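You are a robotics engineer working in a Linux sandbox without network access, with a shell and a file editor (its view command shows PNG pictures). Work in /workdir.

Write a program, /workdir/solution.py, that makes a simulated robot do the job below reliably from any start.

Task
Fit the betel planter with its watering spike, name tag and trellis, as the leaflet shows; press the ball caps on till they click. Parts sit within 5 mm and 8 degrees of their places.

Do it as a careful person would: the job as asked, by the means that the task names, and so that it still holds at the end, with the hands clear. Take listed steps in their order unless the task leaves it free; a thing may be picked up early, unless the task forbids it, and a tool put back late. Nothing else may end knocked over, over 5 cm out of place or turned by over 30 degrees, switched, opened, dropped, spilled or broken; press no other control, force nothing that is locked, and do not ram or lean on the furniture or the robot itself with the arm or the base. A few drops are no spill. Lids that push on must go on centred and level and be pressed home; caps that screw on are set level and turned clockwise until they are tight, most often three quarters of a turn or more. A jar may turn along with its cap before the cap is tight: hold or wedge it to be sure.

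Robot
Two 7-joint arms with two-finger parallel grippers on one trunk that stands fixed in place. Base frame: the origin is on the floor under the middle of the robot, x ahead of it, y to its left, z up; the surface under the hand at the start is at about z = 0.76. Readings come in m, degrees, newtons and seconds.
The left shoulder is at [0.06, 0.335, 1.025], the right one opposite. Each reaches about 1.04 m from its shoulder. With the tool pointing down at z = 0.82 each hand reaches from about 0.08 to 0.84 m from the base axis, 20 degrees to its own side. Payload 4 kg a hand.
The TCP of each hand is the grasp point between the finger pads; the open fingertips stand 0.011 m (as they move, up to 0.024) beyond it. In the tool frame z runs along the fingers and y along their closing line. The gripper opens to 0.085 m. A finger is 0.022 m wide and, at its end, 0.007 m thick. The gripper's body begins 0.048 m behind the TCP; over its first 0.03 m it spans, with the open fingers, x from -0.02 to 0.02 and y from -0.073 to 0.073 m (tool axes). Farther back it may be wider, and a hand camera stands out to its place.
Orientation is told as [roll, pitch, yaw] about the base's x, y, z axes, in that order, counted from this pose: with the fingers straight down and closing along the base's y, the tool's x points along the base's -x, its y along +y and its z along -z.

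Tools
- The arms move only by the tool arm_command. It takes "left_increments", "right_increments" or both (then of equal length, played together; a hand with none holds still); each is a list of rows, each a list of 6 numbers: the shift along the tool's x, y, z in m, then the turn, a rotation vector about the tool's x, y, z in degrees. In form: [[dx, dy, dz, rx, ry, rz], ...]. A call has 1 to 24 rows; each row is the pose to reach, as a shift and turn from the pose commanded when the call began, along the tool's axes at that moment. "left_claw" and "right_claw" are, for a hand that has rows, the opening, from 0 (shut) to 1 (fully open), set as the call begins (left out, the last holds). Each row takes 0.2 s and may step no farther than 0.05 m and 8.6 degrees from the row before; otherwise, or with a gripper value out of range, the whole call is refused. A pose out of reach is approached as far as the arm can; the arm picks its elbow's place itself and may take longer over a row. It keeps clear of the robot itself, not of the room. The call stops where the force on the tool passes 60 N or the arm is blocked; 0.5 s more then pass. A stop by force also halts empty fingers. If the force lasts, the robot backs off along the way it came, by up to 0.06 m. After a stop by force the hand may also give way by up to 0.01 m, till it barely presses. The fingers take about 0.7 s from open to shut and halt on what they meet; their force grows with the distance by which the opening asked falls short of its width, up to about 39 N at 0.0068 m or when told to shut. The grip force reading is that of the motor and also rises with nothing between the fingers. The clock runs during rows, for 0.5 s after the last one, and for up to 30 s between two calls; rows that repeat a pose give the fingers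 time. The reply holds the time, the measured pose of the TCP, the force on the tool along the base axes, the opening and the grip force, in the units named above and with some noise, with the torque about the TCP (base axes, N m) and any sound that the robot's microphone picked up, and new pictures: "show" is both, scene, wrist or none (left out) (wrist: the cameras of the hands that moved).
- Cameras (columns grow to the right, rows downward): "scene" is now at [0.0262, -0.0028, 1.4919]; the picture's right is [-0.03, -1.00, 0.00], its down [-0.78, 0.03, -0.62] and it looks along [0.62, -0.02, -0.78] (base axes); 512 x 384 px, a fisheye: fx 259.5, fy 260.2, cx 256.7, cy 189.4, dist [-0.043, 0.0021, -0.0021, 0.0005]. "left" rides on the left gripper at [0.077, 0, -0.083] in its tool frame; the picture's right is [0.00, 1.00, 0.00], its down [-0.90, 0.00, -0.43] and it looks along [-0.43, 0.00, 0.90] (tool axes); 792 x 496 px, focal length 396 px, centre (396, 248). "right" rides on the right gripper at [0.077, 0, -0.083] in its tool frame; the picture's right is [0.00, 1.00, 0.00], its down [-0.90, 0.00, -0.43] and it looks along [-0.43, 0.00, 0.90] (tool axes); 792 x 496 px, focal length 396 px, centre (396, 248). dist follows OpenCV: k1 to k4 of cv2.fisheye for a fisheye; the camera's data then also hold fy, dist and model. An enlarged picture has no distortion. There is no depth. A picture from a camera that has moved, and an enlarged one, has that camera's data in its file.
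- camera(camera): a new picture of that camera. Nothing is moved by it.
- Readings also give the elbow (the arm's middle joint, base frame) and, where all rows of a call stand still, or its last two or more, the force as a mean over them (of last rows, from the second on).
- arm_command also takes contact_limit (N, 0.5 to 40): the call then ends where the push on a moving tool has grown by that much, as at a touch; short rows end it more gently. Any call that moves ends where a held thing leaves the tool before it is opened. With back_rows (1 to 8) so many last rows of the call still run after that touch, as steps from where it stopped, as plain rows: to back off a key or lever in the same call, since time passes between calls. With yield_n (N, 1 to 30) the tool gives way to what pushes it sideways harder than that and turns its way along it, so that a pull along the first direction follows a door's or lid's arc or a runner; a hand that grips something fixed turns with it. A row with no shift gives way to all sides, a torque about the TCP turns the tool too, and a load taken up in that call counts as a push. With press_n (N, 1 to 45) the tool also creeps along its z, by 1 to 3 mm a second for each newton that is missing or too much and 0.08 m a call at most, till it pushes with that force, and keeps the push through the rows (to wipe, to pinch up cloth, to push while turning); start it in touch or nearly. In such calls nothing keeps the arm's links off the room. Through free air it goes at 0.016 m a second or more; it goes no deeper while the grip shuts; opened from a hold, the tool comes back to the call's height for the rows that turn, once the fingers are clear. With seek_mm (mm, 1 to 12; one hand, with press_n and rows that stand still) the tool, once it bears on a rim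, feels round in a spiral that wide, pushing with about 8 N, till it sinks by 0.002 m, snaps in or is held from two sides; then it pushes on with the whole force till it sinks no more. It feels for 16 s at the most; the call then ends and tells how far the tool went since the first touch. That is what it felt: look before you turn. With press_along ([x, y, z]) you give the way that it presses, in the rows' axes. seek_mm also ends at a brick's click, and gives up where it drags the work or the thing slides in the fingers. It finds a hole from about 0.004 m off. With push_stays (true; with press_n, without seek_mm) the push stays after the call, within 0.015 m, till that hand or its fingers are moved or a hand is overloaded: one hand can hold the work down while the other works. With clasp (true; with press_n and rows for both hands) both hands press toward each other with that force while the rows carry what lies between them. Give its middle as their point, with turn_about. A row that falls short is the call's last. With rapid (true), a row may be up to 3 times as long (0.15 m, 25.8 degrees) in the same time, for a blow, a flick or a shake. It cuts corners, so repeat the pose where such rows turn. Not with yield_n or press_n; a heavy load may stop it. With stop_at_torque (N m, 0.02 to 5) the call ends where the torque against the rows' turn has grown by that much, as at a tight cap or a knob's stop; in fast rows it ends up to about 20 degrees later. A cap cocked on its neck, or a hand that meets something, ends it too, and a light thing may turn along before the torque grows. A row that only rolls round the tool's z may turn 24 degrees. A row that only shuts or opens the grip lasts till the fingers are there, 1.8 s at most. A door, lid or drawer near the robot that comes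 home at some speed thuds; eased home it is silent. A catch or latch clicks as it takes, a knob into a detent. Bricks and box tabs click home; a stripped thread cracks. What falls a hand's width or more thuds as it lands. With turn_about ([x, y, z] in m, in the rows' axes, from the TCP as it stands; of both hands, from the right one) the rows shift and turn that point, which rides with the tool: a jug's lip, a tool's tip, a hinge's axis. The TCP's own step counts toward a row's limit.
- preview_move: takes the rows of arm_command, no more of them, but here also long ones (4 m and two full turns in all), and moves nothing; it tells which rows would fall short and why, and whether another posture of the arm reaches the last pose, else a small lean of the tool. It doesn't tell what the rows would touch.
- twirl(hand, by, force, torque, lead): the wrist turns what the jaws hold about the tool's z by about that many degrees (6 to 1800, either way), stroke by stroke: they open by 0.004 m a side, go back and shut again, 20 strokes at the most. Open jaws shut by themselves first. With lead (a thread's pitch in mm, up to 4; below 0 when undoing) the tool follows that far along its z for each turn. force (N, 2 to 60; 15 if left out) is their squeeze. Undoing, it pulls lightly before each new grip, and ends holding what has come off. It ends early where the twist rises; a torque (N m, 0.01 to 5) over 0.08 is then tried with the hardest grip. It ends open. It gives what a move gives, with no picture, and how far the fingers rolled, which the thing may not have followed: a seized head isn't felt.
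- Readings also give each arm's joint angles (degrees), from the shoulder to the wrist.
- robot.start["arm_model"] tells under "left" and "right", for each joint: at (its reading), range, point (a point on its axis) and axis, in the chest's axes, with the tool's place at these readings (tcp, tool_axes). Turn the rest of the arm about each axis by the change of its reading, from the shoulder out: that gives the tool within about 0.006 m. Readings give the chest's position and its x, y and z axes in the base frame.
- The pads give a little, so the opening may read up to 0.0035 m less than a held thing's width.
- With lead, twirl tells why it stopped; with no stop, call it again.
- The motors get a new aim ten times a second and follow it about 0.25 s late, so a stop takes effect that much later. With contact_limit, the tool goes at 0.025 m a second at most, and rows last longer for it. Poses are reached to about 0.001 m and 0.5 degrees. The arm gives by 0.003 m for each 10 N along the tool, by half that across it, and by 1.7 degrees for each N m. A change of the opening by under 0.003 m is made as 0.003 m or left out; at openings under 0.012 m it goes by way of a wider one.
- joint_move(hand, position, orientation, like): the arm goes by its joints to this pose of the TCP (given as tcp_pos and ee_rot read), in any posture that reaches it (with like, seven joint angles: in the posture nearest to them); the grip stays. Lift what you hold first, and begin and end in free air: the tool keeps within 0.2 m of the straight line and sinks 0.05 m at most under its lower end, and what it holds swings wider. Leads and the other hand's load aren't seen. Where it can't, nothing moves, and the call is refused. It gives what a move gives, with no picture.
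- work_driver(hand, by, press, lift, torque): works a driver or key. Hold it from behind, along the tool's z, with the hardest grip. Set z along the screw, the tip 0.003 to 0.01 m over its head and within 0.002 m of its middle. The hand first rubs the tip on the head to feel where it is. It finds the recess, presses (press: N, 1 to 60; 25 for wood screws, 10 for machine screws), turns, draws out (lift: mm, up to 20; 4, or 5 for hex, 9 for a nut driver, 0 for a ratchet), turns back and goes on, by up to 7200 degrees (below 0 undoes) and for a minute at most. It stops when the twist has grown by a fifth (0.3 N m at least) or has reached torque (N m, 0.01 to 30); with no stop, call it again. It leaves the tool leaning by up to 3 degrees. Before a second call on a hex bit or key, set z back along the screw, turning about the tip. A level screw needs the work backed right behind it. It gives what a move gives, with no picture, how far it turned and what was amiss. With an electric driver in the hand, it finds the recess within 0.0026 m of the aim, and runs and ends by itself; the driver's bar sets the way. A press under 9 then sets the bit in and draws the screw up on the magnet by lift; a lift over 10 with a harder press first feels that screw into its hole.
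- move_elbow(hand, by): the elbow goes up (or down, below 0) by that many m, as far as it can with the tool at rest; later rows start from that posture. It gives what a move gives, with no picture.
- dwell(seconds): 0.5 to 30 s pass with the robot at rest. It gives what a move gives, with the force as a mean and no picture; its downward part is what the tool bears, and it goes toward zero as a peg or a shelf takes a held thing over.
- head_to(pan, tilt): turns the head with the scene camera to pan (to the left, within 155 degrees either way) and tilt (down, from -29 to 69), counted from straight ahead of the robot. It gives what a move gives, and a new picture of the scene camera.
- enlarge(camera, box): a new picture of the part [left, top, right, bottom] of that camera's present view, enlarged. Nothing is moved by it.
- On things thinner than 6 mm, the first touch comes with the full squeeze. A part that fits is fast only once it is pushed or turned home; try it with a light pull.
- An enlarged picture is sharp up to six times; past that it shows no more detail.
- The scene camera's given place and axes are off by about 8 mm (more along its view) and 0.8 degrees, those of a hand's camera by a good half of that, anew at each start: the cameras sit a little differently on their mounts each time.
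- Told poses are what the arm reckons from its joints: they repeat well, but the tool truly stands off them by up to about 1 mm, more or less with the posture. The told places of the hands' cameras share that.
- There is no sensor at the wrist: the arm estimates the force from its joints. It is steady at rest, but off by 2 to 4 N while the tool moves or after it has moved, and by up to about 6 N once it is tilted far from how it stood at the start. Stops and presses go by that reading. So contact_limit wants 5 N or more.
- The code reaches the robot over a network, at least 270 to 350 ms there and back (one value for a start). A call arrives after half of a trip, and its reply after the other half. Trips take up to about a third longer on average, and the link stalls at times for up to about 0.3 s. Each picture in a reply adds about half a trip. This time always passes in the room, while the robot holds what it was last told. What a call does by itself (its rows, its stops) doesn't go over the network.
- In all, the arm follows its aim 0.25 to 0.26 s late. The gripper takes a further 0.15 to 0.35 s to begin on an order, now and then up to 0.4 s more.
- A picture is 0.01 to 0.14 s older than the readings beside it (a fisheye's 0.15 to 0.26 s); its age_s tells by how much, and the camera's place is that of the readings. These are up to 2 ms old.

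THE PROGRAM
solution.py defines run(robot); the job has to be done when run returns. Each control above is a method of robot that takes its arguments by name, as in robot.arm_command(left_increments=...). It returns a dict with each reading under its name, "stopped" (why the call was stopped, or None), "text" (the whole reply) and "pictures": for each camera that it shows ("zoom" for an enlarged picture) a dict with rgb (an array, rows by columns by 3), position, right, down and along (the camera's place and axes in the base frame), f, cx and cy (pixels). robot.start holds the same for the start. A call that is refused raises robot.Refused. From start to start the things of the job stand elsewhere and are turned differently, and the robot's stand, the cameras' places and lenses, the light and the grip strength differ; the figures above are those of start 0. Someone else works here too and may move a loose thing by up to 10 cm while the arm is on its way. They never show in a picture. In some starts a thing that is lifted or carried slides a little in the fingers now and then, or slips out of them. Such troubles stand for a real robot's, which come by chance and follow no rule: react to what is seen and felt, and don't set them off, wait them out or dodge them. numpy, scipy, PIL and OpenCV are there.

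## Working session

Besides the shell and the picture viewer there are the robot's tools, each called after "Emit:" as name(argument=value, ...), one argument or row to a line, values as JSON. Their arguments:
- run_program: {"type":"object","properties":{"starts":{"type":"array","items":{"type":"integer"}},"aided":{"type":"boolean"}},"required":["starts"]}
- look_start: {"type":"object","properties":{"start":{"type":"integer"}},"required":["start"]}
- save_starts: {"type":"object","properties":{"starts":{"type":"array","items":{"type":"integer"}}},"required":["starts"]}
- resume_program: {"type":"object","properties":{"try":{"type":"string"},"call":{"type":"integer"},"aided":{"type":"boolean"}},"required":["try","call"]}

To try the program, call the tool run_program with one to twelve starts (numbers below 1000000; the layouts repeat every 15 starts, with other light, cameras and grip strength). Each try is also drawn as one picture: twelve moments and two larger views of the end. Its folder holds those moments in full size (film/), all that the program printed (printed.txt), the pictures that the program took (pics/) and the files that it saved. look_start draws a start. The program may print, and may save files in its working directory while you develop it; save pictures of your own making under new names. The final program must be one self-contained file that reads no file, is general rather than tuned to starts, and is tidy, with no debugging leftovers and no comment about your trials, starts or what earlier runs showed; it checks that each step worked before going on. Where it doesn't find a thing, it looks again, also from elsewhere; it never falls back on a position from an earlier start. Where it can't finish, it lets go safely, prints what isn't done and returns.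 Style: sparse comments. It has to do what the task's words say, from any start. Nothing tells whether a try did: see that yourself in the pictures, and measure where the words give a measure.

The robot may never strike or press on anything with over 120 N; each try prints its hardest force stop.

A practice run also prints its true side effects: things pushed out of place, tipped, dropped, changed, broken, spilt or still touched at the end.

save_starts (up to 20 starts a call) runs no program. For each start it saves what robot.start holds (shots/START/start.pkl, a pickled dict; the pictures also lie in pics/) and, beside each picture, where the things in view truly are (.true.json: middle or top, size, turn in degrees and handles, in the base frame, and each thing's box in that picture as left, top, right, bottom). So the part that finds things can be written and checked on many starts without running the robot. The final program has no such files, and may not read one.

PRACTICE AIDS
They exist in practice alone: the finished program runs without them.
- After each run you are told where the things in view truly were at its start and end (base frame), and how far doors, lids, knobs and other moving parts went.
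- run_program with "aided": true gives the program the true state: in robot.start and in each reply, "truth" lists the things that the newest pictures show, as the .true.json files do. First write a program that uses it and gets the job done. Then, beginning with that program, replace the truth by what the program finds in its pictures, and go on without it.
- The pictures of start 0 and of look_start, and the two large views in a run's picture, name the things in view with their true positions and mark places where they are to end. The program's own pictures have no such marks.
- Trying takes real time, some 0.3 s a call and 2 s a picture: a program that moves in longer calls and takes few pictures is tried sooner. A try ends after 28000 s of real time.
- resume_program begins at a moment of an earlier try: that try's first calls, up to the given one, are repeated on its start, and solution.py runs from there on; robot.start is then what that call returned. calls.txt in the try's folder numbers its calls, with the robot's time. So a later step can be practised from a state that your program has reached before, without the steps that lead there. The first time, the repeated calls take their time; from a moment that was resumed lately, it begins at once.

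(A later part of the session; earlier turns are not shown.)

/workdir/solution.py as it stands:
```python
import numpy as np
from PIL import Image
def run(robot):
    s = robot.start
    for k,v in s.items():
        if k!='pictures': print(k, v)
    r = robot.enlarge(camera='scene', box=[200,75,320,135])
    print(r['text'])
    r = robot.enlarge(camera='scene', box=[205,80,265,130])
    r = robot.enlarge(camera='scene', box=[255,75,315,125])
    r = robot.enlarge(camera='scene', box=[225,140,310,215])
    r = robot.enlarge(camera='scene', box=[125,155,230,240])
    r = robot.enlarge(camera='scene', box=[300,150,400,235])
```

View /workdir/runs/002_start0/film.png

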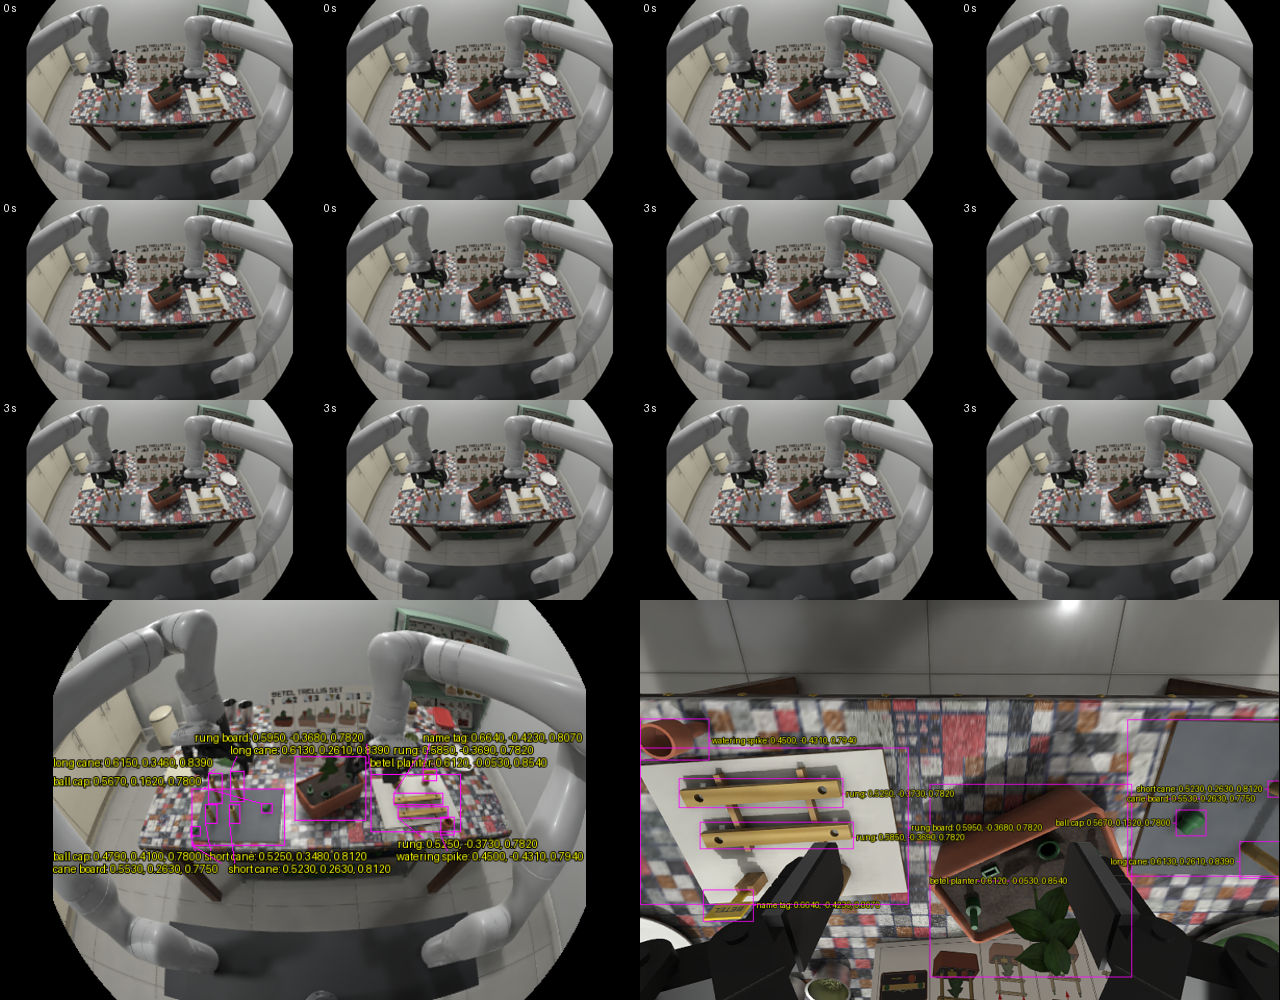

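View /workdir/runs/002_start0/pics/001_zoom.png

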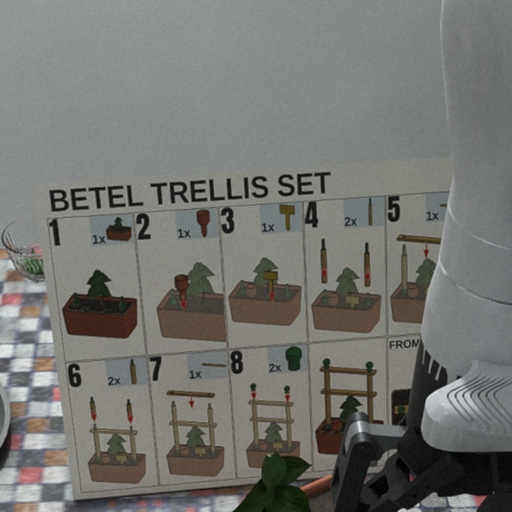

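View /workdir/runs/002_start0/pics/004_zoom.png

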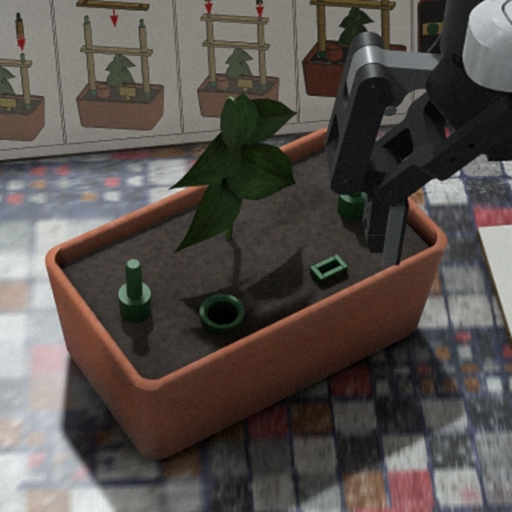

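```bash
cd /workdir; cat runs/002_start0/pics/00[14]_zoom.json; python3 - <<'EOF'
import json,pickle
for s in range(15):
    th={}
    t=json.load(open(f'shots/{s}/pics/000_scene.true.json'))['things']
    print('start',s)
    for x in sorted(t,key=lambda x:x['name']): print('   ',x['name'],x['centre'],x['size'],x['yaw'],x['tilt'],x['foot_top_z'])
EOF
```

```text
{"position": [0.0262, -0.0028, 1.4919], "right": [-0.0343, -0.9994, 0.0], "down": [-0.781, 0.0268, -0.624], "along": [0.6236, -0.0214, -0.7814], "f": 1002.2, "cx": 241.1, "cy": 606.6, "age_s": 0.218}{"position": [0.0262, -0.0028, 1.4919], "right": [-0.0343, -0.9994, 0.0], "down": [-0.781, 0.0268, -0.624], "along": [0.6236, -0.0214, -0.7814], "f": 1522.0, "cx": 189.4, "cy": 328.2, "age_s": 0.217}start 0
    ball cap [0.567, 0.162, 0.78] [0.023, 0.023, 0.031] 145.0 96 [0.767, 0.793]
    ball cap [0.479, 0.41, 0.78] [0.023, 0.023, 0.031] -30.0 96 [0.767, 0.793]
    betel planter [0.612, -0.053, 0.854] [0.21, 0.12, 0.187] -61.0 0 [0.76, 0.947]
    cane board [0.553, 0.263, 0.775] [0.3, 0.22, 0.03] -91.0 0 [0.76, 0.79]
    long cane [0.615, 0.346, 0.839] [0.017, 0.017, 0.143] -91.0 0 [0.768, 0.911]
    long cane [0.613, 0.261, 0.839] [0.017, 0.017, 0.143] -91.0 0 [0.768, 0.911]
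    name tag [0.664, -0.423, 0.807] [0.046, 0.004, 0.078] -86.0 0 [0.768, 0.846]
    rung [0.525, -0.373, 0.782] [0.19, 0.022, 0.008] -86.0 0 [0.778, 0.786]
    rung [0.585, -0.369, 0.782] [0.19, 0.022, 0.008] -86.0 0 [0.778, 0.786]
    rung board [0.595, -0.368, 0.782] [0.3, 0.22, 0.045] -86.0 0 [0.76, 0.805]
    short cane [0.525, 0.348, 0.812] [0.017, 0.017, 0.089] -91.0 0 [0.768, 0.857]
    short cane [0.523, 0.263, 0.812] [0.017, 0.017, 0.089] -91.0 0 [0.768, 0.857]
    watering spike [0.45, -0.431, 0.794] [0.036, 0.036, 0.068] 64.0 0 [0.76, 0.828]
start 1
    ball cap [0.703, 0.298, 0.775] [0.023, 0.023, 0.031] -10.0 141 [0.753, 0.797]
    ball cap [0.633, 0.498, 0.78] [0.023, 0.023, 0.031] -157.0 96 [0.767, 0.793]
    betel planter [0.651, 0.049, 0.854] [0.21, 0.12, 0.187] 134.0 0 [0.76, 0.947]
    cane board [0.57, 0.35, 0.775] [0.3, 0.22, 0.03] -90.0 0 [0.76, 0.79]
    long cane [0.63, 0.435, 0.839] [0.017, 0.017, 0.143] -90.0 0 [0.768, 0.911]
    long cane [0.63, 0.35, 0.839] [0.017, 0.017, 0.143] -90.0 0 [0.768, 0.911]
    name tag [0.625, -0.325, 0.807] [0.046, 0.004, 0.078] -88.0 0 [0.768, 0.846]
    rung [0.487, -0.271, 0.782] [0.19, 0.022, 0.008] -88.0 0 [0.778, 0.786]
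    rung [0.547, -0.268, 0.782] [0.19, 0.022, 0.008] -88.0 0 [0.778, 0.786]
    rung board [0.557, -0.268, 0.782] [0.3, 0.22, 0.045] -88.0 0 [0.76, 0.805]
    short cane [0.54, 0.435, 0.812] [0.017, 0.017, 0.089] -90.0 0 [0.768, 0.857]
    short cane [0.54, 0.35, 0.812] [0.017, 0.017, 0.089] -90.0 0 [0.768, 0.857]
    watering spike [0.685, -0.31, 0.794] [0.036, 0.036, 0.068] 21.0 0 [0.76, 0.828]
start 2
    ball cap [0.625, 0.586, 0.78] [0.023, 0.023, 0.031] 93.0 96 [0.767, 0.793]
    betel planter [0.707, 0.144, 0.854] [0.21, 0.12, 0.187] -68.0 0 [0.76, 0.947]
    long cane [0.735, 0.539, 0.839] [0.017, 0.017, 0.143] -91.0 0 [0.768, 0.911]
    long cane [0.733, 0.454, 0.839] [0.017, 0.017, 0.143] -91.0 0 [0.768, 0.911]
    name tag [0.751, -0.227, 0.807] [0.046, 0.004, 0.078] -85.0 0 [0.768, 0.846]
    rung [0.611, -0.179, 0.782] [0.19, 0.022, 0.008] -85.0 0 [0.778, 0.786]
    rung [0.671, -0.174, 0.782] [0.19, 0.022, 0.008] -85.0 0 [0.778, 0.786]
    short cane [0.645, 0.54, 0.812] [0.017, 0.017, 0.089] -91.0 0 [0.768, 0.857]
    short cane [0.643, 0.455, 0.812] [0.017, 0.017, 0.089] -91.0 0 [0.768, 0.857]
    watering spike [0.816, -0.09, 0.774] [0.036, 0.036, 0.068] -76.0 73 [0.74, 0.808]
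start 3
    ball cap [0.713, 0.241, 0.78] [0.023, 0.023, 0.031] -160.0 96 [0.767, 0.793]
    ball cap [0.609, 0.251, 0.78] [0.023, 0.023, 0.031] -48.0 96 [0.767, 0.793]
    betel planter [0.764, 0.032, 0.854] [0.21, 0.12, 0.187] -17.0 0 [0.76, 0.947]
    long cane [0.721, 0.428, 0.839] [0.017, 0.017, 0.143] -82.0 0 [0.768, 0.911]
    long cane [0.733, 0.344, 0.839] [0.017, 0.017, 0.143] -82.0 0 [0.768, 0.911]
    name tag [0.755, -0.307, 0.807] [0.046, 0.004, 0.078] -90.0 0 [0.768, 0.846]
    rung [0.62, -0.247, 0.782] [0.19, 0.022, 0.008] -90.0 0 [0.778, 0.786]
    rung [0.68, -0.247, 0.782] [0.19, 0.022, 0.008] -90.0 0 [0.778, 0.786]
    rung board [0.69, -0.247, 0.782] [0.3, 0.22, 0.045] -90.0 0 [0.76, 0.805]
    short cane [0.632, 0.416, 0.812] [0.017, 0.017, 0.089] -82.0 0 [0.768, 0.857]
    short cane [0.644, 0.332, 0.812] [0.017, 0.017, 0.089] -82.0 0 [0.768, 0.857]
    watering spike [0.551, -0.198, 0.794] [0.036, 0.036, 0.068] -85.0 0 [0.76, 0.828]
start 4
    ball cap [0.574, 0.387, 0.78] [0.023, 0.023, 0.031] 154.0 96 [0.767, 0.793]
    ball cap [0.579, 0.242, 0.78] [0.023, 0.023, 0.031] 86.0 96 [0.767, 0.793]
    betel planter [0.634, 0.058, 0.854] [0.21, 0.12, 0.187] -150.0 0 [0.76, 0.947]
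    cane board [0.652, 0.333, 0.775] [0.3, 0.22, 0.03] -93.0 0 [0.76, 0.79]
    long cane [0.716, 0.415, 0.839] [0.017, 0.017, 0.143] -93.0 0 [0.768, 0.911]
    long cane [0.712, 0.33, 0.839] [0.017, 0.017, 0.143] -93.0 0 [0.768, 0.911]
    name tag [0.69, -0.289, 0.807] [0.046, 0.004, 0.078] -86.0 0 [0.768, 0.846]
    rung [0.552, -0.238, 0.782] [0.19, 0.022, 0.008] -86.0 0 [0.778, 0.786]
    rung [0.612, -0.234, 0.782] [0.19, 0.022, 0.008] -86.0 0 [0.778, 0.786]
    rung board [0.622, -0.233, 0.782] [0.3, 0.22, 0.045] -86.0 0 [0.76, 0.805]
    short cane [0.626, 0.419, 0.812] [0.017, 0.017, 0.089] -93.0 0 [0.768, 0.857]
    short cane [0.622, 0.334, 0.812] [0.017, 0.017, 0.089] -93.0 0 [0.768, 0.857]
    watering spike [0.701, -0.358, 0.802] [0.036, 0.036, 0.068] 140.0 0 [0.768, 0.836]
start 5
    ball cap [0.609, 0.341, 0.78] [0.023, 0.023, 0.031] -161.0 96 [0.767, 0.793]
    ball cap [0.621, 0.291, 0.78] [0.023, 0.023, 0.031] -103.0 96 [0.767, 0.793]
    betel planter [0.707, 0.107, 0.854] [0.21, 0.12, 0.187] 34.0 0 [0.76, 0.947]
    cane board [0.604, 0.431, 0.775] [0.3, 0.22, 0.03] -89.0 0 [0.76, 0.79]
    long cane [0.662, 0.517, 0.839] [0.017, 0.017, 0.143] -89.0 0 [0.768, 0.911]
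    long cane [0.664, 0.432, 0.839] [0.017, 0.017, 0.143] -89.0 0 [0.768, 0.911]
    name tag [0.686, -0.246, 0.807] [0.046, 0.004, 0.078] -87.0 0 [0.768, 0.846]
    rung [0.548, -0.192, 0.782] [0.19, 0.022, 0.008] -87.0 0 [0.778, 0.786]
    rung [0.608, -0.189, 0.782] [0.19, 0.022, 0.008] -87.0 0 [0.778, 0.786]
    rung board [0.618, -0.189, 0.782] [0.3, 0.22, 0.045] -87.0 0 [0.76, 0.805]
    short cane [0.572, 0.515, 0.812] [0.017, 0.017, 0.089] -89.0 0 [0.768, 0.857]
    short cane [0.574, 0.43, 0.812] [0.017, 0.017, 0.089] -89.0 0 [0.768, 0.857]
    watering spike [0.687, -0.092, 0.802] [0.036, 0.036, 0.068] -156.0 0 [0.768, 0.836]
start 6
    ball cap [0.677, 0.608, 0.78] [0.023, 0.023, 0.031] -155.0 96 [0.767, 0.793]
    ball cap [0.637, 0.545, 0.78] [0.023, 0.023, 0.031] 175.0 96 [0.767, 0.793]
    betel planter [0.659, 0.16, 0.854] [0.21, 0.12, 0.187] -16.0 0 [0.76, 0.947]
    cane board [0.618, 0.477, 0.775] [0.3, 0.22, 0.03] -86.0 0 [0.76, 0.79]
    long cane [0.672, 0.565, 0.839] [0.017, 0.017, 0.143] -86.0 0 [0.768, 0.911]
    long cane [0.678, 0.48, 0.839] [0.017, 0.017, 0.143] -86.0 0 [0.768, 0.911]
    name tag [0.724, -0.182, 0.807] [0.046, 0.004, 0.078] -75.0 0 [0.768, 0.846]
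    rung [0.577, -0.16, 0.782] [0.19, 0.022, 0.008] -75.0 0 [0.778, 0.786]
    rung [0.635, -0.144, 0.782] [0.19, 0.022, 0.008] -75.0 0 [0.778, 0.786]
    rung board [0.645, -0.141, 0.782] [0.3, 0.22, 0.045] -75.0 0 [0.76, 0.805]
    short cane [0.582, 0.559, 0.812] [0.017, 0.017, 0.089] -86.0 0 [0.768, 0.857]
    short cane [0.588, 0.475, 0.812] [0.017, 0.017, 0.089] -86.0 0 [0.768, 0.857]
    watering spike [0.597, -0.007, 0.802] [0.036, 0.036, 0.068] 102.0 0 [0.768, 0.836]
start 7
    ball cap [0.552, 0.359, 0.78] [0.023, 0.023, 0.031] 39.0 96 [0.767, 0.793]
    ball cap [0.439, 0.441, 0.771] [0.023, 0.023, 0.031] 66.0 80 [0.755, 0.787]
    betel planter [0.6, 0.056, 0.854] [0.21, 0.12, 0.187] -139.0 0 [0.76, 0.947]
    cane board [0.593, 0.402, 0.775] [0.3, 0.22, 0.03] -96.0 0 [0.76, 0.79]
    long cane [0.662, 0.479, 0.839] [0.017, 0.017, 0.143] -96.0 0 [0.768, 0.911]
    long cane [0.653, 0.395, 0.839] [0.017, 0.017, 0.143] -96.0 0 [0.768, 0.911]
    name tag [0.618, -0.316, 0.807] [0.046, 0.004, 0.078] -93.0 0 [0.768, 0.846]
    rung [0.486, -0.249, 0.782] [0.19, 0.022, 0.008] -93.0 0 [0.778, 0.786]
    rung [0.546, -0.252, 0.782] [0.19, 0.022, 0.008] -93.0 0 [0.778, 0.786]
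    rung board [0.556, -0.252, 0.782] [0.3, 0.22, 0.045] -93.0 0 [0.76, 0.805]
    short cane [0.573, 0.489, 0.812] [0.017, 0.017, 0.089] -96.0 0 [0.768, 0.857]
    short cane [0.563, 0.405, 0.812] [0.017, 0.017, 0.089] -96.0 0 [0.768, 0.857]
    watering spike [0.661, -0.208, 0.802] [0.036, 0.036, 0.068] -112.0 0 [0.768, 0.836]
start 8
    ball cap [0.637, 0.23, 0.78] [0.023, 0.023, 0.031] 106.0 96 [0.767, 0.793]
    ball cap [0.494, 0.406, 0.78] [0.023, 0.023, 0.031] -34.0 96 [0.767, 0.793]
    betel planter [0.594, 0.001, 0.854] [0.21, 0.12, 0.187] -35.0 0 [0.76, 0.947]
    cane board [0.563, 0.345, 0.775] [0.3, 0.22, 0.03] -94.0 0 [0.76, 0.79]
    long cane [0.628, 0.426, 0.839] [0.017, 0.017, 0.143] -94.0 0 [0.768, 0.911]
    long cane [0.623, 0.341, 0.839] [0.017, 0.017, 0.143] -94.0 0 [0.768, 0.911]
    name tag [0.624, -0.407, 0.807] [0.046, 0.004, 0.078] -89.0 0 [0.768, 0.846]
    rung [0.488, -0.349, 0.782] [0.19, 0.022, 0.008] -89.0 0 [0.778, 0.786]
    rung [0.548, -0.348, 0.782] [0.19, 0.022, 0.008] -89.0 0 [0.778, 0.786]
    rung board [0.558, -0.348, 0.782] [0.3, 0.22, 0.045] -89.0 0 [0.76, 0.805]
    short cane [0.538, 0.432, 0.812] [0.017, 0.017, 0.089] -94.0 0 [0.768, 0.857]
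    short cane [0.533, 0.347, 0.812] [0.017, 0.017, 0.089] -94.0 0 [0.768, 0.857]
    watering spike [0.639, -0.236, 0.802] [0.036, 0.036, 0.068] -152.0 0 [0.768, 0.836]
start 9
    ball cap [0.755, 0.492, 0.771] [0.023, 0.023, 0.031] 120.0 96 [0.754, 0.788]
    ball cap [0.72, 0.347, 0.78] [0.023, 0.023, 0.031] -59.0 96 [0.767, 0.793]
    betel planter [0.706, 0.054, 0.854] [0.21, 0.12, 0.187] 0.0 0 [0.76, 0.947]
    long cane [0.676, 0.382, 0.839] [0.017, 0.017, 0.143] -89.0 0 [0.768, 0.911]
    long cane [0.677, 0.297, 0.839] [0.017, 0.017, 0.143] -89.0 0 [0.768, 0.911]
    name tag [0.704, -0.29, 0.807] [0.046, 0.004, 0.078] -78.0 0 [0.768, 0.846]
    rung [0.56, -0.26, 0.782] [0.19, 0.022, 0.008] -78.0 0 [0.778, 0.786]
    rung [0.618, -0.247, 0.782] [0.19, 0.022, 0.008] -78.0 0 [0.778, 0.786]
    rung board [0.628, -0.245, 0.782] [0.3, 0.22, 0.045] -78.0 0 [0.76, 0.805]
    short cane [0.586, 0.381, 0.812] [0.017, 0.017, 0.089] -89.0 0 [0.768, 0.857]
    short cane [0.587, 0.296, 0.812] [0.017, 0.017, 0.089] -89.0 0 [0.768, 0.857]
    watering spike [0.689, -0.371, 0.802] [0.036, 0.036, 0.068] 7.0 0 [0.768, 0.836]
start 10
    ball cap [0.484, 0.446, 0.78] [0.023, 0.023, 0.031] -97.0 96 [0.767, 0.793]
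    ball cap [0.567, 0.215, 0.78] [0.023, 0.023, 0.031] 108.0 96 [0.767, 0.793]
    betel planter [0.653, 0.004, 0.854] [0.21, 0.12, 0.187] 39.0 0 [0.76, 0.947]
    cane board [0.559, 0.344, 0.775] [0.3, 0.22, 0.03] -89.0 0 [0.76, 0.79]
    long cane [0.618, 0.43, 0.839] [0.017, 0.017, 0.143] -89.0 0 [0.768, 0.911]
    long cane [0.619, 0.345, 0.839] [0.017, 0.017, 0.143] -89.0 0 [0.768, 0.911]
    name tag [0.653, -0.415, 0.807] [0.046, 0.004, 0.078] -93.0 0 [0.768, 0.846]
    rung [0.521, -0.349, 0.782] [0.19, 0.022, 0.008] -93.0 0 [0.778, 0.786]
    rung [0.581, -0.351, 0.782] [0.19, 0.022, 0.008] -93.0 0 [0.778, 0.786]
    short cane [0.528, 0.429, 0.812] [0.017, 0.017, 0.089] -89.0 0 [0.768, 0.857]
    short cane [0.529, 0.344, 0.812] [0.017, 0.017, 0.089] -89.0 0 [0.768, 0.857]
    watering spike [0.689, -0.415, 0.802] [0.036, 0.036, 0.068] -93.0 0 [0.768, 0.836]
start 11
    ball cap [0.491, 0.379, 0.78] [0.023, 0.023, 0.031] 168.0 96 [0.767, 0.793]
    ball cap [0.6, 0.392, 0.78] [0.023, 0.023, 0.031] -103.0 96 [0.767, 0.793]
    betel planter [0.672, 0.143, 0.854] [0.21, 0.12, 0.187] 127.0 0 [0.76, 0.947]
    cane board [0.572, 0.447, 0.775] [0.3, 0.22, 0.03] -90.0 0 [0.76, 0.79]
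    long cane [0.631, 0.533, 0.839] [0.017, 0.017, 0.143] -90.0 0 [0.768, 0.911]
    long cane [0.632, 0.448, 0.839] [0.017, 0.017, 0.143] -90.0 0 [0.768, 0.911]
    name tag [0.652, -0.205, 0.807] [0.046, 0.004, 0.078] -89.0 0 [0.768, 0.846]
    rung [0.516, -0.147, 0.782] [0.19, 0.022, 0.008] -89.0 0 [0.778, 0.786]
    rung [0.576, -0.146, 0.782] [0.19, 0.022, 0.008] -89.0 0 [0.778, 0.786]
    rung board [0.586, -0.146, 0.782] [0.3, 0.22, 0.045] -89.0 0 [0.76, 0.805]
    short cane [0.541, 0.532, 0.812] [0.017, 0.017, 0.089] -90.0 0 [0.768, 0.857]
    short cane [0.542, 0.447, 0.812] [0.017, 0.017, 0.089] -90.0 0 [0.768, 0.857]
    watering spike [0.682, -0.031, 0.802] [0.036, 0.036, 0.068] 58.0 0 [0.768, 0.836]
start 12
    ball cap [0.577, 0.35, 0.78] [0.023, 0.023, 0.031] -13.0 96 [0.767, 0.793]
    ball cap [0.658, 0.3, 0.78] [0.023, 0.023, 0.031] -9.0 96 [0.767, 0.793]
    betel planter [0.659, 0.08, 0.854] [0.21, 0.12, 0.187] 18.0 0 [0.76, 0.947]
    cane board [0.562, 0.374, 0.775] [0.3, 0.22, 0.03] -94.0 0 [0.76, 0.79]
    long cane [0.628, 0.455, 0.839] [0.017, 0.017, 0.143] -94.0 0 [0.768, 0.911]
    long cane [0.622, 0.37, 0.839] [0.017, 0.017, 0.143] -94.0 0 [0.768, 0.911]
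    name tag [0.619, -0.277, 0.807] [0.046, 0.004, 0.078] -91.0 0 [0.768, 0.846]
    rung [0.485, -0.215, 0.782] [0.19, 0.022, 0.008] -91.0 0 [0.778, 0.786]
    rung [0.545, -0.216, 0.782] [0.19, 0.022, 0.008] -91.0 0 [0.778, 0.786]
    rung board [0.555, -0.216, 0.782] [0.3, 0.22, 0.045] -91.0 0 [0.76, 0.805]
    short cane [0.538, 0.461, 0.812] [0.017, 0.017, 0.089] -94.0 0 [0.768, 0.857]
    short cane [0.533, 0.376, 0.812] [0.017, 0.017, 0.089] -94.0 0 [0.768, 0.857]
    watering spike [0.697, -0.295, 0.774] [0.036, 0.036, 0.068] -69.0 73 [0.743, 0.805]
start 13
    ball cap [0.492, 0.526, 0.775] [0.023, 0.023, 0.031] -176.0 142 [0.755, 0.796]
    ball cap [0.58, 0.332, 0.78] [0.023, 0.023, 0.031] 106.0 96 [0.767, 0.793]
    betel planter [0.654, 0.158, 0.854] [0.21, 0.12, 0.187] -20.0 0 [0.76, 0.947]
    cane board [0.64, 0.459, 0.775] [0.3, 0.22, 0.03] -83.0 0 [0.76, 0.79]
    long cane [0.7, 0.466, 0.839] [0.017, 0.017, 0.143] -83.0 0 [0.768, 0.911]
    name tag [0.673, -0.228, 0.807] [0.046, 0.004, 0.078] -88.0 0 [0.768, 0.846]
    rung [0.536, -0.174, 0.782] [0.19, 0.022, 0.008] -88.0 0 [0.778, 0.786]
    rung [0.596, -0.171, 0.782] [0.19, 0.022, 0.008] -88.0 0 [0.778, 0.786]
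    rung board [0.606, -0.171, 0.782] [0.3, 0.22, 0.045] -88.0 0 [0.76, 0.805]
    short cane [0.6, 0.54, 0.812] [0.017, 0.017, 0.089] -83.0 0 [0.768, 0.857]
    short cane [0.611, 0.455, 0.812] [0.017, 0.017, 0.089] -83.0 0 [0.768, 0.857]
    watering spike [0.707, -0.144, 0.802] [0.036, 0.036, 0.068] -22.0 0 [0.768, 0.836]
start 14
    ball cap [0.734, 0.319, 0.771] [0.023, 0.023, 0.031] 40.0 96 [0.754, 0.788]
    ball cap [0.602, 0.407, 0.78] [0.023, 0.023, 0.031] -147.0 96 [0.767, 0.793]
    betel planter [0.657, 0.154, 0.854] [0.21, 0.12, 0.187] -93.0 0 [0.76, 0.947]
    cane board [0.622, 0.485, 0.775] [0.3, 0.22, 0.03] -97.0 0 [0.76, 0.79]
    long cane [0.693, 0.562, 0.839] [0.017, 0.017, 0.143] -97.0 0 [0.768, 0.911]
    long cane [0.682, 0.477, 0.839] [0.017, 0.017, 0.143] -97.0 0 [0.768, 0.911]
    name tag [0.703, -0.232, 0.807] [0.046, 0.004, 0.078] -97.0 0 [0.768, 0.846]
    rung [0.577, -0.156, 0.782] [0.19, 0.022, 0.008] -97.0 0 [0.778, 0.786]
    rung [0.636, -0.164, 0.782] [0.19, 0.022, 0.008] -97.0 0 [0.778, 0.786]
    short cane [0.603, 0.573, 0.812] [0.017, 0.017, 0.089] -97.0 0 [0.768, 0.857]
    short cane [0.592, 0.489, 0.812] [0.017, 0.017, 0.089] -97.0 0 [0.768, 0.857]
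    watering spike [0.737, -0.265, 0.802] [0.036, 0.036, 0.068] 156.0 0 [0.768, 0.836]
```

```bash
cd /workdir; python3 - <<'EOF'
import pickle, numpy as np
from PIL import Image
ims=[]
for s in range(15):
    d=pickle.load(open(f'shots/{s}/start.pkl','rb'))
    p=d['pictures']
    if s==0: print(d.keys(), p.keys(), p['scene'].keys(), p['left'].keys())
    print(s,d['left_tcp_pos'],d['left_ee_rot'],d['right_tcp_pos'],d['right_ee_rot'],d['chest position'],d['head pan, tilt'], p['scene']['position'], p['left']['f'],p['right']['f'], p['scene']['f'])
    ims.append(p['scene']['rgb'][50:270,70:450])
rows=[np.hstack(ims[i*3:i*3+3]) for i in range(5)]
Image.fromarray(np.vstack(rows)).resize((380*3*3//2,220*5*3//2),Image.LANCZOS).save('pics/all_scene.png')
EOF
```

```text
dict_keys(['stopped', 'text', 'time', 'left_tcp_pos', 'left_ee_rot', 'left_force', 'left_moment', 'left_finger_gap', 'left_gripper_force', 'left_joint angles', 'left_elbow', 'right_tcp_pos', 'right_ee_rot', 'right_force', 'right_moment', 'right_finger_gap', 'right_gripper_force', 'right_joint angles', 'right_elbow', 'chest position', 'chest axes', 'head pan, tilt', 'pictures', 'arm_model']) dict_keys(['scene', 'right', 'left']) dict_keys(['position', 'right', 'down', 'along', 'f', 'cx', 'cy', 'fy', 'dist', 'model', 'age_s', 'rgb']) dict_keys(['position', 'right', 'down', 'along', 'f', 'cx', 'cy', 'age_s', 'rgb'])
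0 [0.4175, 0.1924, 1.107] [0.0, 0.0, -0.1] [0.4383, -0.1399, 1.0464] [0.0, 0.0, 0.0] [-0.0001, 0.0002, 1.0247] [-2.0, 51.4] [ 0.0262 -0.0028  1.4919] 395.9 395.9 259.5
1 [0.4751, 0.2642, 1.0377] [0.0, 0.0, 0.0] [0.4347, -0.1499, 1.1118] [0.0, -0.1, 0.0] [0.0, -0.0001, 1.0248] [-7.9, 58.5] [ 0.0171 -0.0101  1.4821] 395.9 395.9 259.5
2 [0.3231, 0.7217, 1.038] [0.0, 0.0, 0.0] [0.372, -0.0537, 1.1309] [0.1, -0.1, 0.0] [-0.0002, -0.0, 1.0248] [2.8, 41.2] [0.036  0.0045 1.5074] 395.9 395.9 259.5
3 [0.2897, 0.5917, 1.0999] [0.0, 0.0, 0.0] [0.4327, -0.1559, 1.0769] [0.0, 0.0, -0.1] [0.0, -0.0, 1.0247] [6.9, 41.1] [0.0355 0.0111 1.5076] 395.9 395.9 259.5
4 [0.4658, 0.28, 1.0691] [0.0, 0.0, 0.1] [0.4473, -0.1064, 1.1239] [0.0, 0.0, 0.0] [-0.0, 0.0002, 1.0249] [-2.4, 52.8] [ 0.0246 -0.0034  1.4899] 395.9 395.9 259.5
5 [0.4706, 0.2725, 1.06] [0.0, -0.1, 0.0] [0.4548, -0.0674, 1.1156] [0.0, -0.1, -0.1] [0.0001, -0.0, 1.0249] [6.8, 53.5] [0.0233 0.0094 1.4889] 395.9 395.9 259.5
6 [0.4599, 0.3501, 1.1041] [-0.2, -0.1, 0.2] [0.3762, -0.01, 1.0411] [0.1, 0.0, 0.0] [0.0001, -0.0003, 1.0246] [10.1, 56.3] [0.0193 0.0133 1.4851] 395.9 395.9 259.5
7 [0.4489, 0.3062, 1.1047] [0.0, 0.0, -0.1] [0.4539, -0.0742, 1.1163] [0.0, 0.0, -0.1] [-0.0, -0.0001, 1.0249] [21.3, 36.9] [0.0328 0.0347 1.5144] 395.9 395.9 259.5
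8 [0.3999, 0.2267, 1.1239] [0.0, 0.0, 0.0] [0.4479, -0.1019, 1.125] [0.1, -0.1, 0.1] [-0.0001, 0.0001, 1.0249] [8.9, 53.7] [0.0227 0.0123 1.4887] 395.9 395.9 259.5
9 [0.3655, 0.6901, 1.0391] [0.0, 0.0, 0.0] [0.4298, -0.1624, 1.1061] [0.1, -0.1, 0.0] [-0.0, 0.0, 1.0249] [-1.7, 50.2] [ 0.0274 -0.0026  1.4936] 395.9 395.9 259.5
10 [0.4976, 0.218, 1.0523] [0.1, -0.1, -0.1] [0.3602, -0.1097, 1.1429] [0.0, 0.0, 0.0] [0.0, 0.0, 1.0249] [-4.0, 51.6] [ 0.0258 -0.0057  1.4916] 395.9 395.9 259.5
11 [0.4372, 0.3239, 1.1154] [0.1, -0.2, 0.1] [0.4534, -0.0754, 1.0891] [0.0, 0.0, 0.0] [-0.0, -0.0002, 1.0248] [19.4, 51.9] [0.021  0.0271 1.4911] 395.9 395.9 259.5
12 [0.4425, 0.3149, 1.1105] [0.0, -0.1, -0.1] [0.4404, -0.1319, 1.0441] [0.0, 0.0, 0.0] [0.0, 0.0001, 1.0248] [-8.6, 28.6] [ 0.0449 -0.0153  1.5276] 395.9 395.9 259.5
13 [0.442, 0.3153, 1.1058] [0.0, 0.1, -0.1] [0.3761, -0.02, 1.1189] [0.0, 0.0, -0.1] [-0.0001, 0.0002, 1.0247] [29.0, 27.8] [0.032  0.0487 1.5301] 395.9 395.9 259.5
14 [0.4222, 0.3429, 1.1086] [0.0, -0.1, 0.1] [0.371, -0.4899, 1.1392] [0.0, 0.1, -0.1] [-0.0, -0.0002, 1.0249] [7.7, 62.8] [0.0116 0.0091 1.4769] 395.9 395.9 259.5
```

View /workdir/pics/all_scene.png

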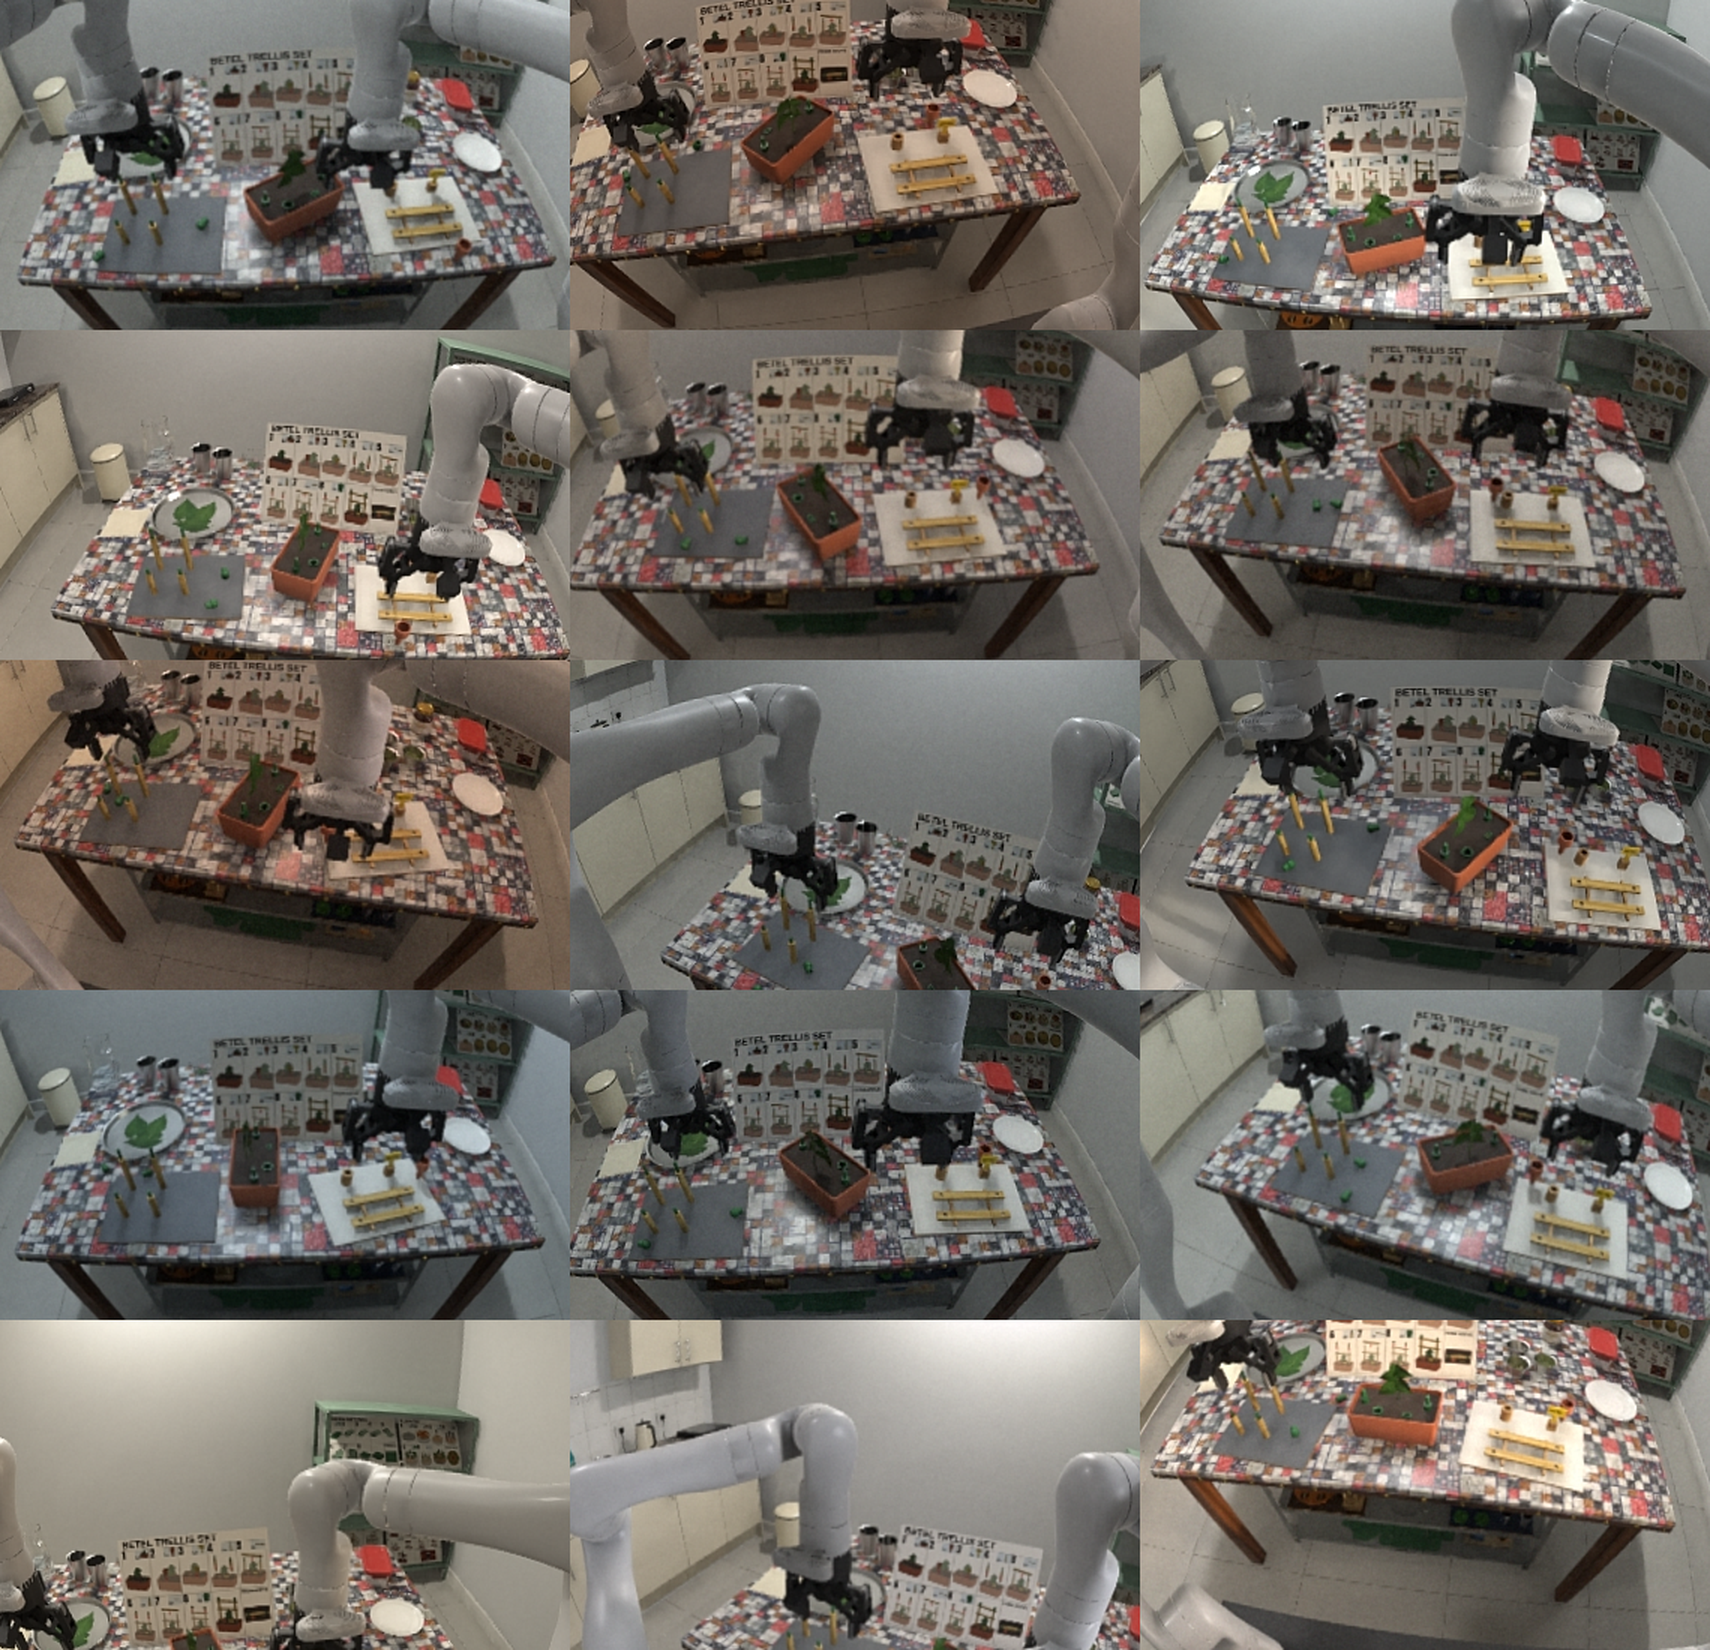

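```bash
mkdir -p /workdir/dev; cd /workdir; cat > dev/base.py <<'EOF'
import numpy as np, cv2, time
from scipy.spatial.transform import Rotation as Rot
R0 = np.diag([-1.0, 1.0, -1.0])
def rpy2R(rpy): return Rot.from_euler('xyz', rpy, degrees=True).as_matrix() @ R0
def R2rpy(R): return Rot.from_matrix(R @ R0).as_euler('xyz', degrees=True)
class Bot:
    def __init__(s, robot):
        s.r = robot; s.last = robot.start
        s.cmd = {h: s.pose(h) for h in ('left','right')}
    def pose(s, h):
        return np.array(s.last[h+'_tcp_pos'], float), rpy2R(s.last[h+'_ee_rot'])
    def move(s, h, p, R=None, claw=None, step=0.04, astep=7.0, hold=0, **kw):
        p0, Ra = s.cmd[h]
        p = np.array(p, float)
        if R is None: R = Ra
        rv = Rot.from_matrix(Ra.T @ R).as_rotvec(degrees=True)
        n = max(1, int(np.ceil(np.linalg.norm(p-p0)/step)), int(np.ceil(np.linalg.norm(rv)/astep)))
        poses = [(p0+(p-p0)*i/n, Ra @ Rot.from_rotvec(rv*i/n, degrees=True).as_matrix()) for i in range(1, n+1)]
        poses += [poses[-1]]*hold
        while poses:
            ch, poses = poses[:24], poses[24:]
            pc, Rc = s.cmd[h]
            rows = [list(map(float, np.r_[Rc.T@(q-pc), Rot.from_matrix(Rc.T@Q).as_rotvec(degrees=True)])) for q, Q in ch]
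            a = {h+'_increments': rows}
            if claw is not None: a[h+'_claw'] = claw
            a.update(kw)
            s.last = s.r.arm_command(**a)
            s.cmd[h] = ch[-1]
            if s.last['stopped']:
                print('STOP', s.last['stopped']); s.cmd[h] = s.pose(h); break
        return s.last
EOF
cat > dev/t1.py <<'EOF'
def run(robot):
    b = Bot(robot)
    r = b.move('right', [0.45,-0.35,1.05])
    print(r['text'])
    r = b.move('left', [0.62,0.05,1.08], rpy2R([0,-30,0]), show='wrist')
    print(r['text'])
    for box in ([150,50,400,250],[400,50,650,250]):
        r = robot.enlarge(camera='left', box=box)
        print(r['text'])
    for y in range(2):
      for x in range(3):
        robot.enlarge(camera='scene', box=[205+x*40,80+y*30,255+x*40,130+y*30])
EOF
cat dev/base.py dev/t1.py > solution.py
```

```text
(no output)
```

Emit:
run_program(
  starts=[0],
  aided=true,
)

```text
start 0: the program ran to its end; ended at 9 s after 10 calls; force stops 0; side effects: none; picture: runs/003_start0/film.png
truly, at the start (base frame, m): betel planter middle [0.612, -0.053, 0.854], turned -61.0 degrees; long cane middle [0.615, 0.346, 0.839], turned -91.0 degrees; rung middle [0.525, -0.373, 0.782], turned -86.0 degrees; short cane middle [0.525, 0.348, 0.812], turned -91.0 degrees; long cane middle [0.613, 0.261, 0.839], turned -91.0 degrees; rung middle [0.585, -0.369, 0.782], turned -86.0 degrees; short cane middle [0.523, 0.263, 0.812], turned -91.0 degrees; watering spike middle [0.45, -0.431, 0.794], turned 64.0 degrees; name tag middle [0.664, -0.423, 0.807], turned -86.0 degrees; ball cap middle [0.567, 0.162, 0.78], turned 145.0 degrees; ball cap middle [0.479, 0.41, 0.78], turned -30.0 degrees; cane board middle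 [0.553, 0.263, 0.775], turned -91.0 degrees; rung board middle [0.595, -0.368, 0.782], turned -86.0 degrees
truly, at the end (base frame, m): betel planter middle [0.612, -0.053, 0.854], turned -61.0 degrees; long cane middle [0.615, 0.346, 0.839], turned -91.0 degrees; rung middle [0.525, -0.373, 0.782], turned -86.0 degrees; short cane middle [0.525, 0.348, 0.812], turned -91.0 degrees; long cane middle [0.613, 0.261, 0.839], turned -91.0 degrees; rung middle [0.585, -0.369, 0.782], turned -86.0 degrees; short cane middle [0.523, 0.263, 0.812], turned -91.0 degrees; watering spike middle [0.45, -0.431, 0.794], turned 64.0 degrees; name tag middle [0.664, -0.423, 0.807], turned -86.0 degrees; ball cap middle [0.567, 0.162, 0.78], turned 145.0 degrees; ball cap middle [0.479, 0.41, 0.78], turned -30.0 degrees; rung board middle [0.595, -0.368, 0.782], turned -86.0 degrees; leaflet middle [0.881, -0.053, 0.893], turned -85.0 degrees; cane board middle [0.553, 0.263, 0.775], turned -91.0 degrees
time: 2.1
left_tcp_pos: [0.4175, 0.1924, 1.107]
left_ee_rot: [0.0, 0.0, -0.1]
left_force: [0.2, -0.5, 0.4]
left_moment: [0.0, -0.02, -0.06]
left_finger_gap: 0.0853
left_gripper_force: 0.1
left_joint angles: [2.6, 10.8, -22.8, 84.2, 4.2, 85.8, 154.8]
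left_elbow: [0.137, 0.332, 1.4391]
right_tcp_pos: [0.4492, -0.3501, 1.0504]
right_ee_rot: [0.1, 0.0, -0.1]
right_force: [0.1, 0.2, 1.1]
right_moment: [-0.09, 0.01, 0.11]
right_finger_gap: 0.0853
right_gripper_force: 0.0
right_joint angles: [-27.9, 14.2, -31.6, 91.7, 7.5, 76.3, 175.2]
right_elbow: [0.145, -0.3821, 1.434]
right joints allow a turn about the tool's z of: [360.0, 0.0]
chest position: [-0.0001, 0.0002, 1.0247]
chest axes: [[1.0, -0.0001, 0.0], [0.0001, 1.0, 0.0], [0.0, 0.0, 1.0]]
head pan, tilt: [-2.0, 51.4]
time: 4.3
left_tcp_pos: [0.6203, 0.0495, 1.0808]
left_ee_rot: [0.0, -29.6, 0.3]
left_force: [-0.9, 1.6, -0.6]
left_moment: [-0.53, -0.43, -0.27]
left_finger_gap: 0.0853
left_gripper_force: 0.1
left_joint angles: [23.0, 27.5, -19.3, 73.1, 31.4, 59.9, 130.3]
left_elbow: [0.2389, 0.2601, 1.3991]
right_tcp_pos: [0.4494, -0.3496, 1.0504]
right_ee_rot: [0.0, 0.0, 0.0]
right_force: [-0.1, 0.0, 0.8]
right_moment: [-0.13, -0.05, 0.04]
right_finger_gap: 0.0853
right_gripper_force: 0.0
right_joint angles: [-27.7, 14.2, -31.6, 91.7, 7.6, 76.3, 175.1]
right_elbow: [0.145, -0.3821, 1.434]
left joints allow a turn about the tool's z of: [50.0, -360.0]
chest position: [-0.0001, 0.0002, 1.0247]
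chest axes: [[1.0, 0.0, 0.0], [0.0, 1.0, 0.0], [0.0, 0.0, 1.0]]
head pan, tilt: [-2.0, 51.4]
2.48 times; it has an f, cx and cy of its own
2.48 times; it has an f, cx and cy of its own
```

```bash
cd /workdir; ls runs/003_start0/pics; python3 - <<'EOF'
from PIL import Image
import glob
for f in sorted(glob.glob('runs/003_start0/pics/*.png')): print(f, Image.open(f).size)
EOF
```

```text
000_left.json
000_left.png
000_right.json
000_right.png
000_scene.json
000_scene.png
002_left.json
002_left.png
003_zoom.json
003_zoom.png
004_zoom.json
004_zoom.png
006_zoom.json
006_zoom.png
007_zoom.json
007_zoom.png
008_zoom.json
008_zoom.png
009_zoom.json
009_zoom.png
010_zoom.json
010_zoom.png
011_zoom.json
011_zoom.png
runs/003_start0/pics/000_left.png (792, 496)
runs/003_start0/pics/000_right.png (792, 496)
runs/003_start0/pics/000_scene.png (512, 384)
runs/003_start0/pics/002_left.png (792, 496)
runs/003_start0/pics/003_zoom.png (792, 496)
runs/003_start0/pics/004_zoom.png (792, 496)
runs/003_start0/pics/006_zoom.png (512, 512)
runs/003_start0/pics/007_zoom.png (512, 512)
runs/003_start0/pics/008_zoom.png (512, 512)
runs/003_start0/pics/009_zoom.png (512, 512)
runs/003_start0/pics/010_zoom.png (512, 512)
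runs/003_start0/pics/011_zoom.png (512, 512)
```

View /workdir/runs/003_start0/pics/002_left.png

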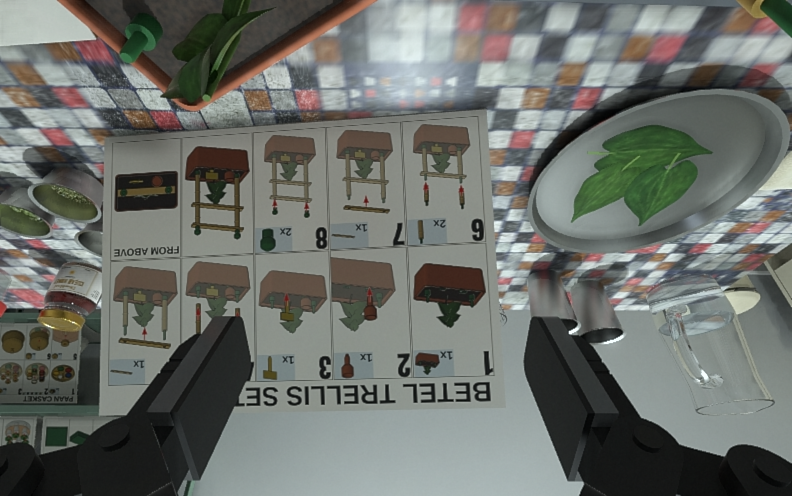

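```bash
cd /workdir; python3 - <<'EOF'
from PIL import Image
import numpy as np
ims=[np.array(Image.open(f'runs/003_start0/pics/{i:03d}_zoom.png')) for i in range(6,12)]
Image.fromarray(np.vstack([np.hstack(ims[:3]),np.hstack(ims[3:])])).save('pics/a.png')
EOF
```

```text
(no output)
```

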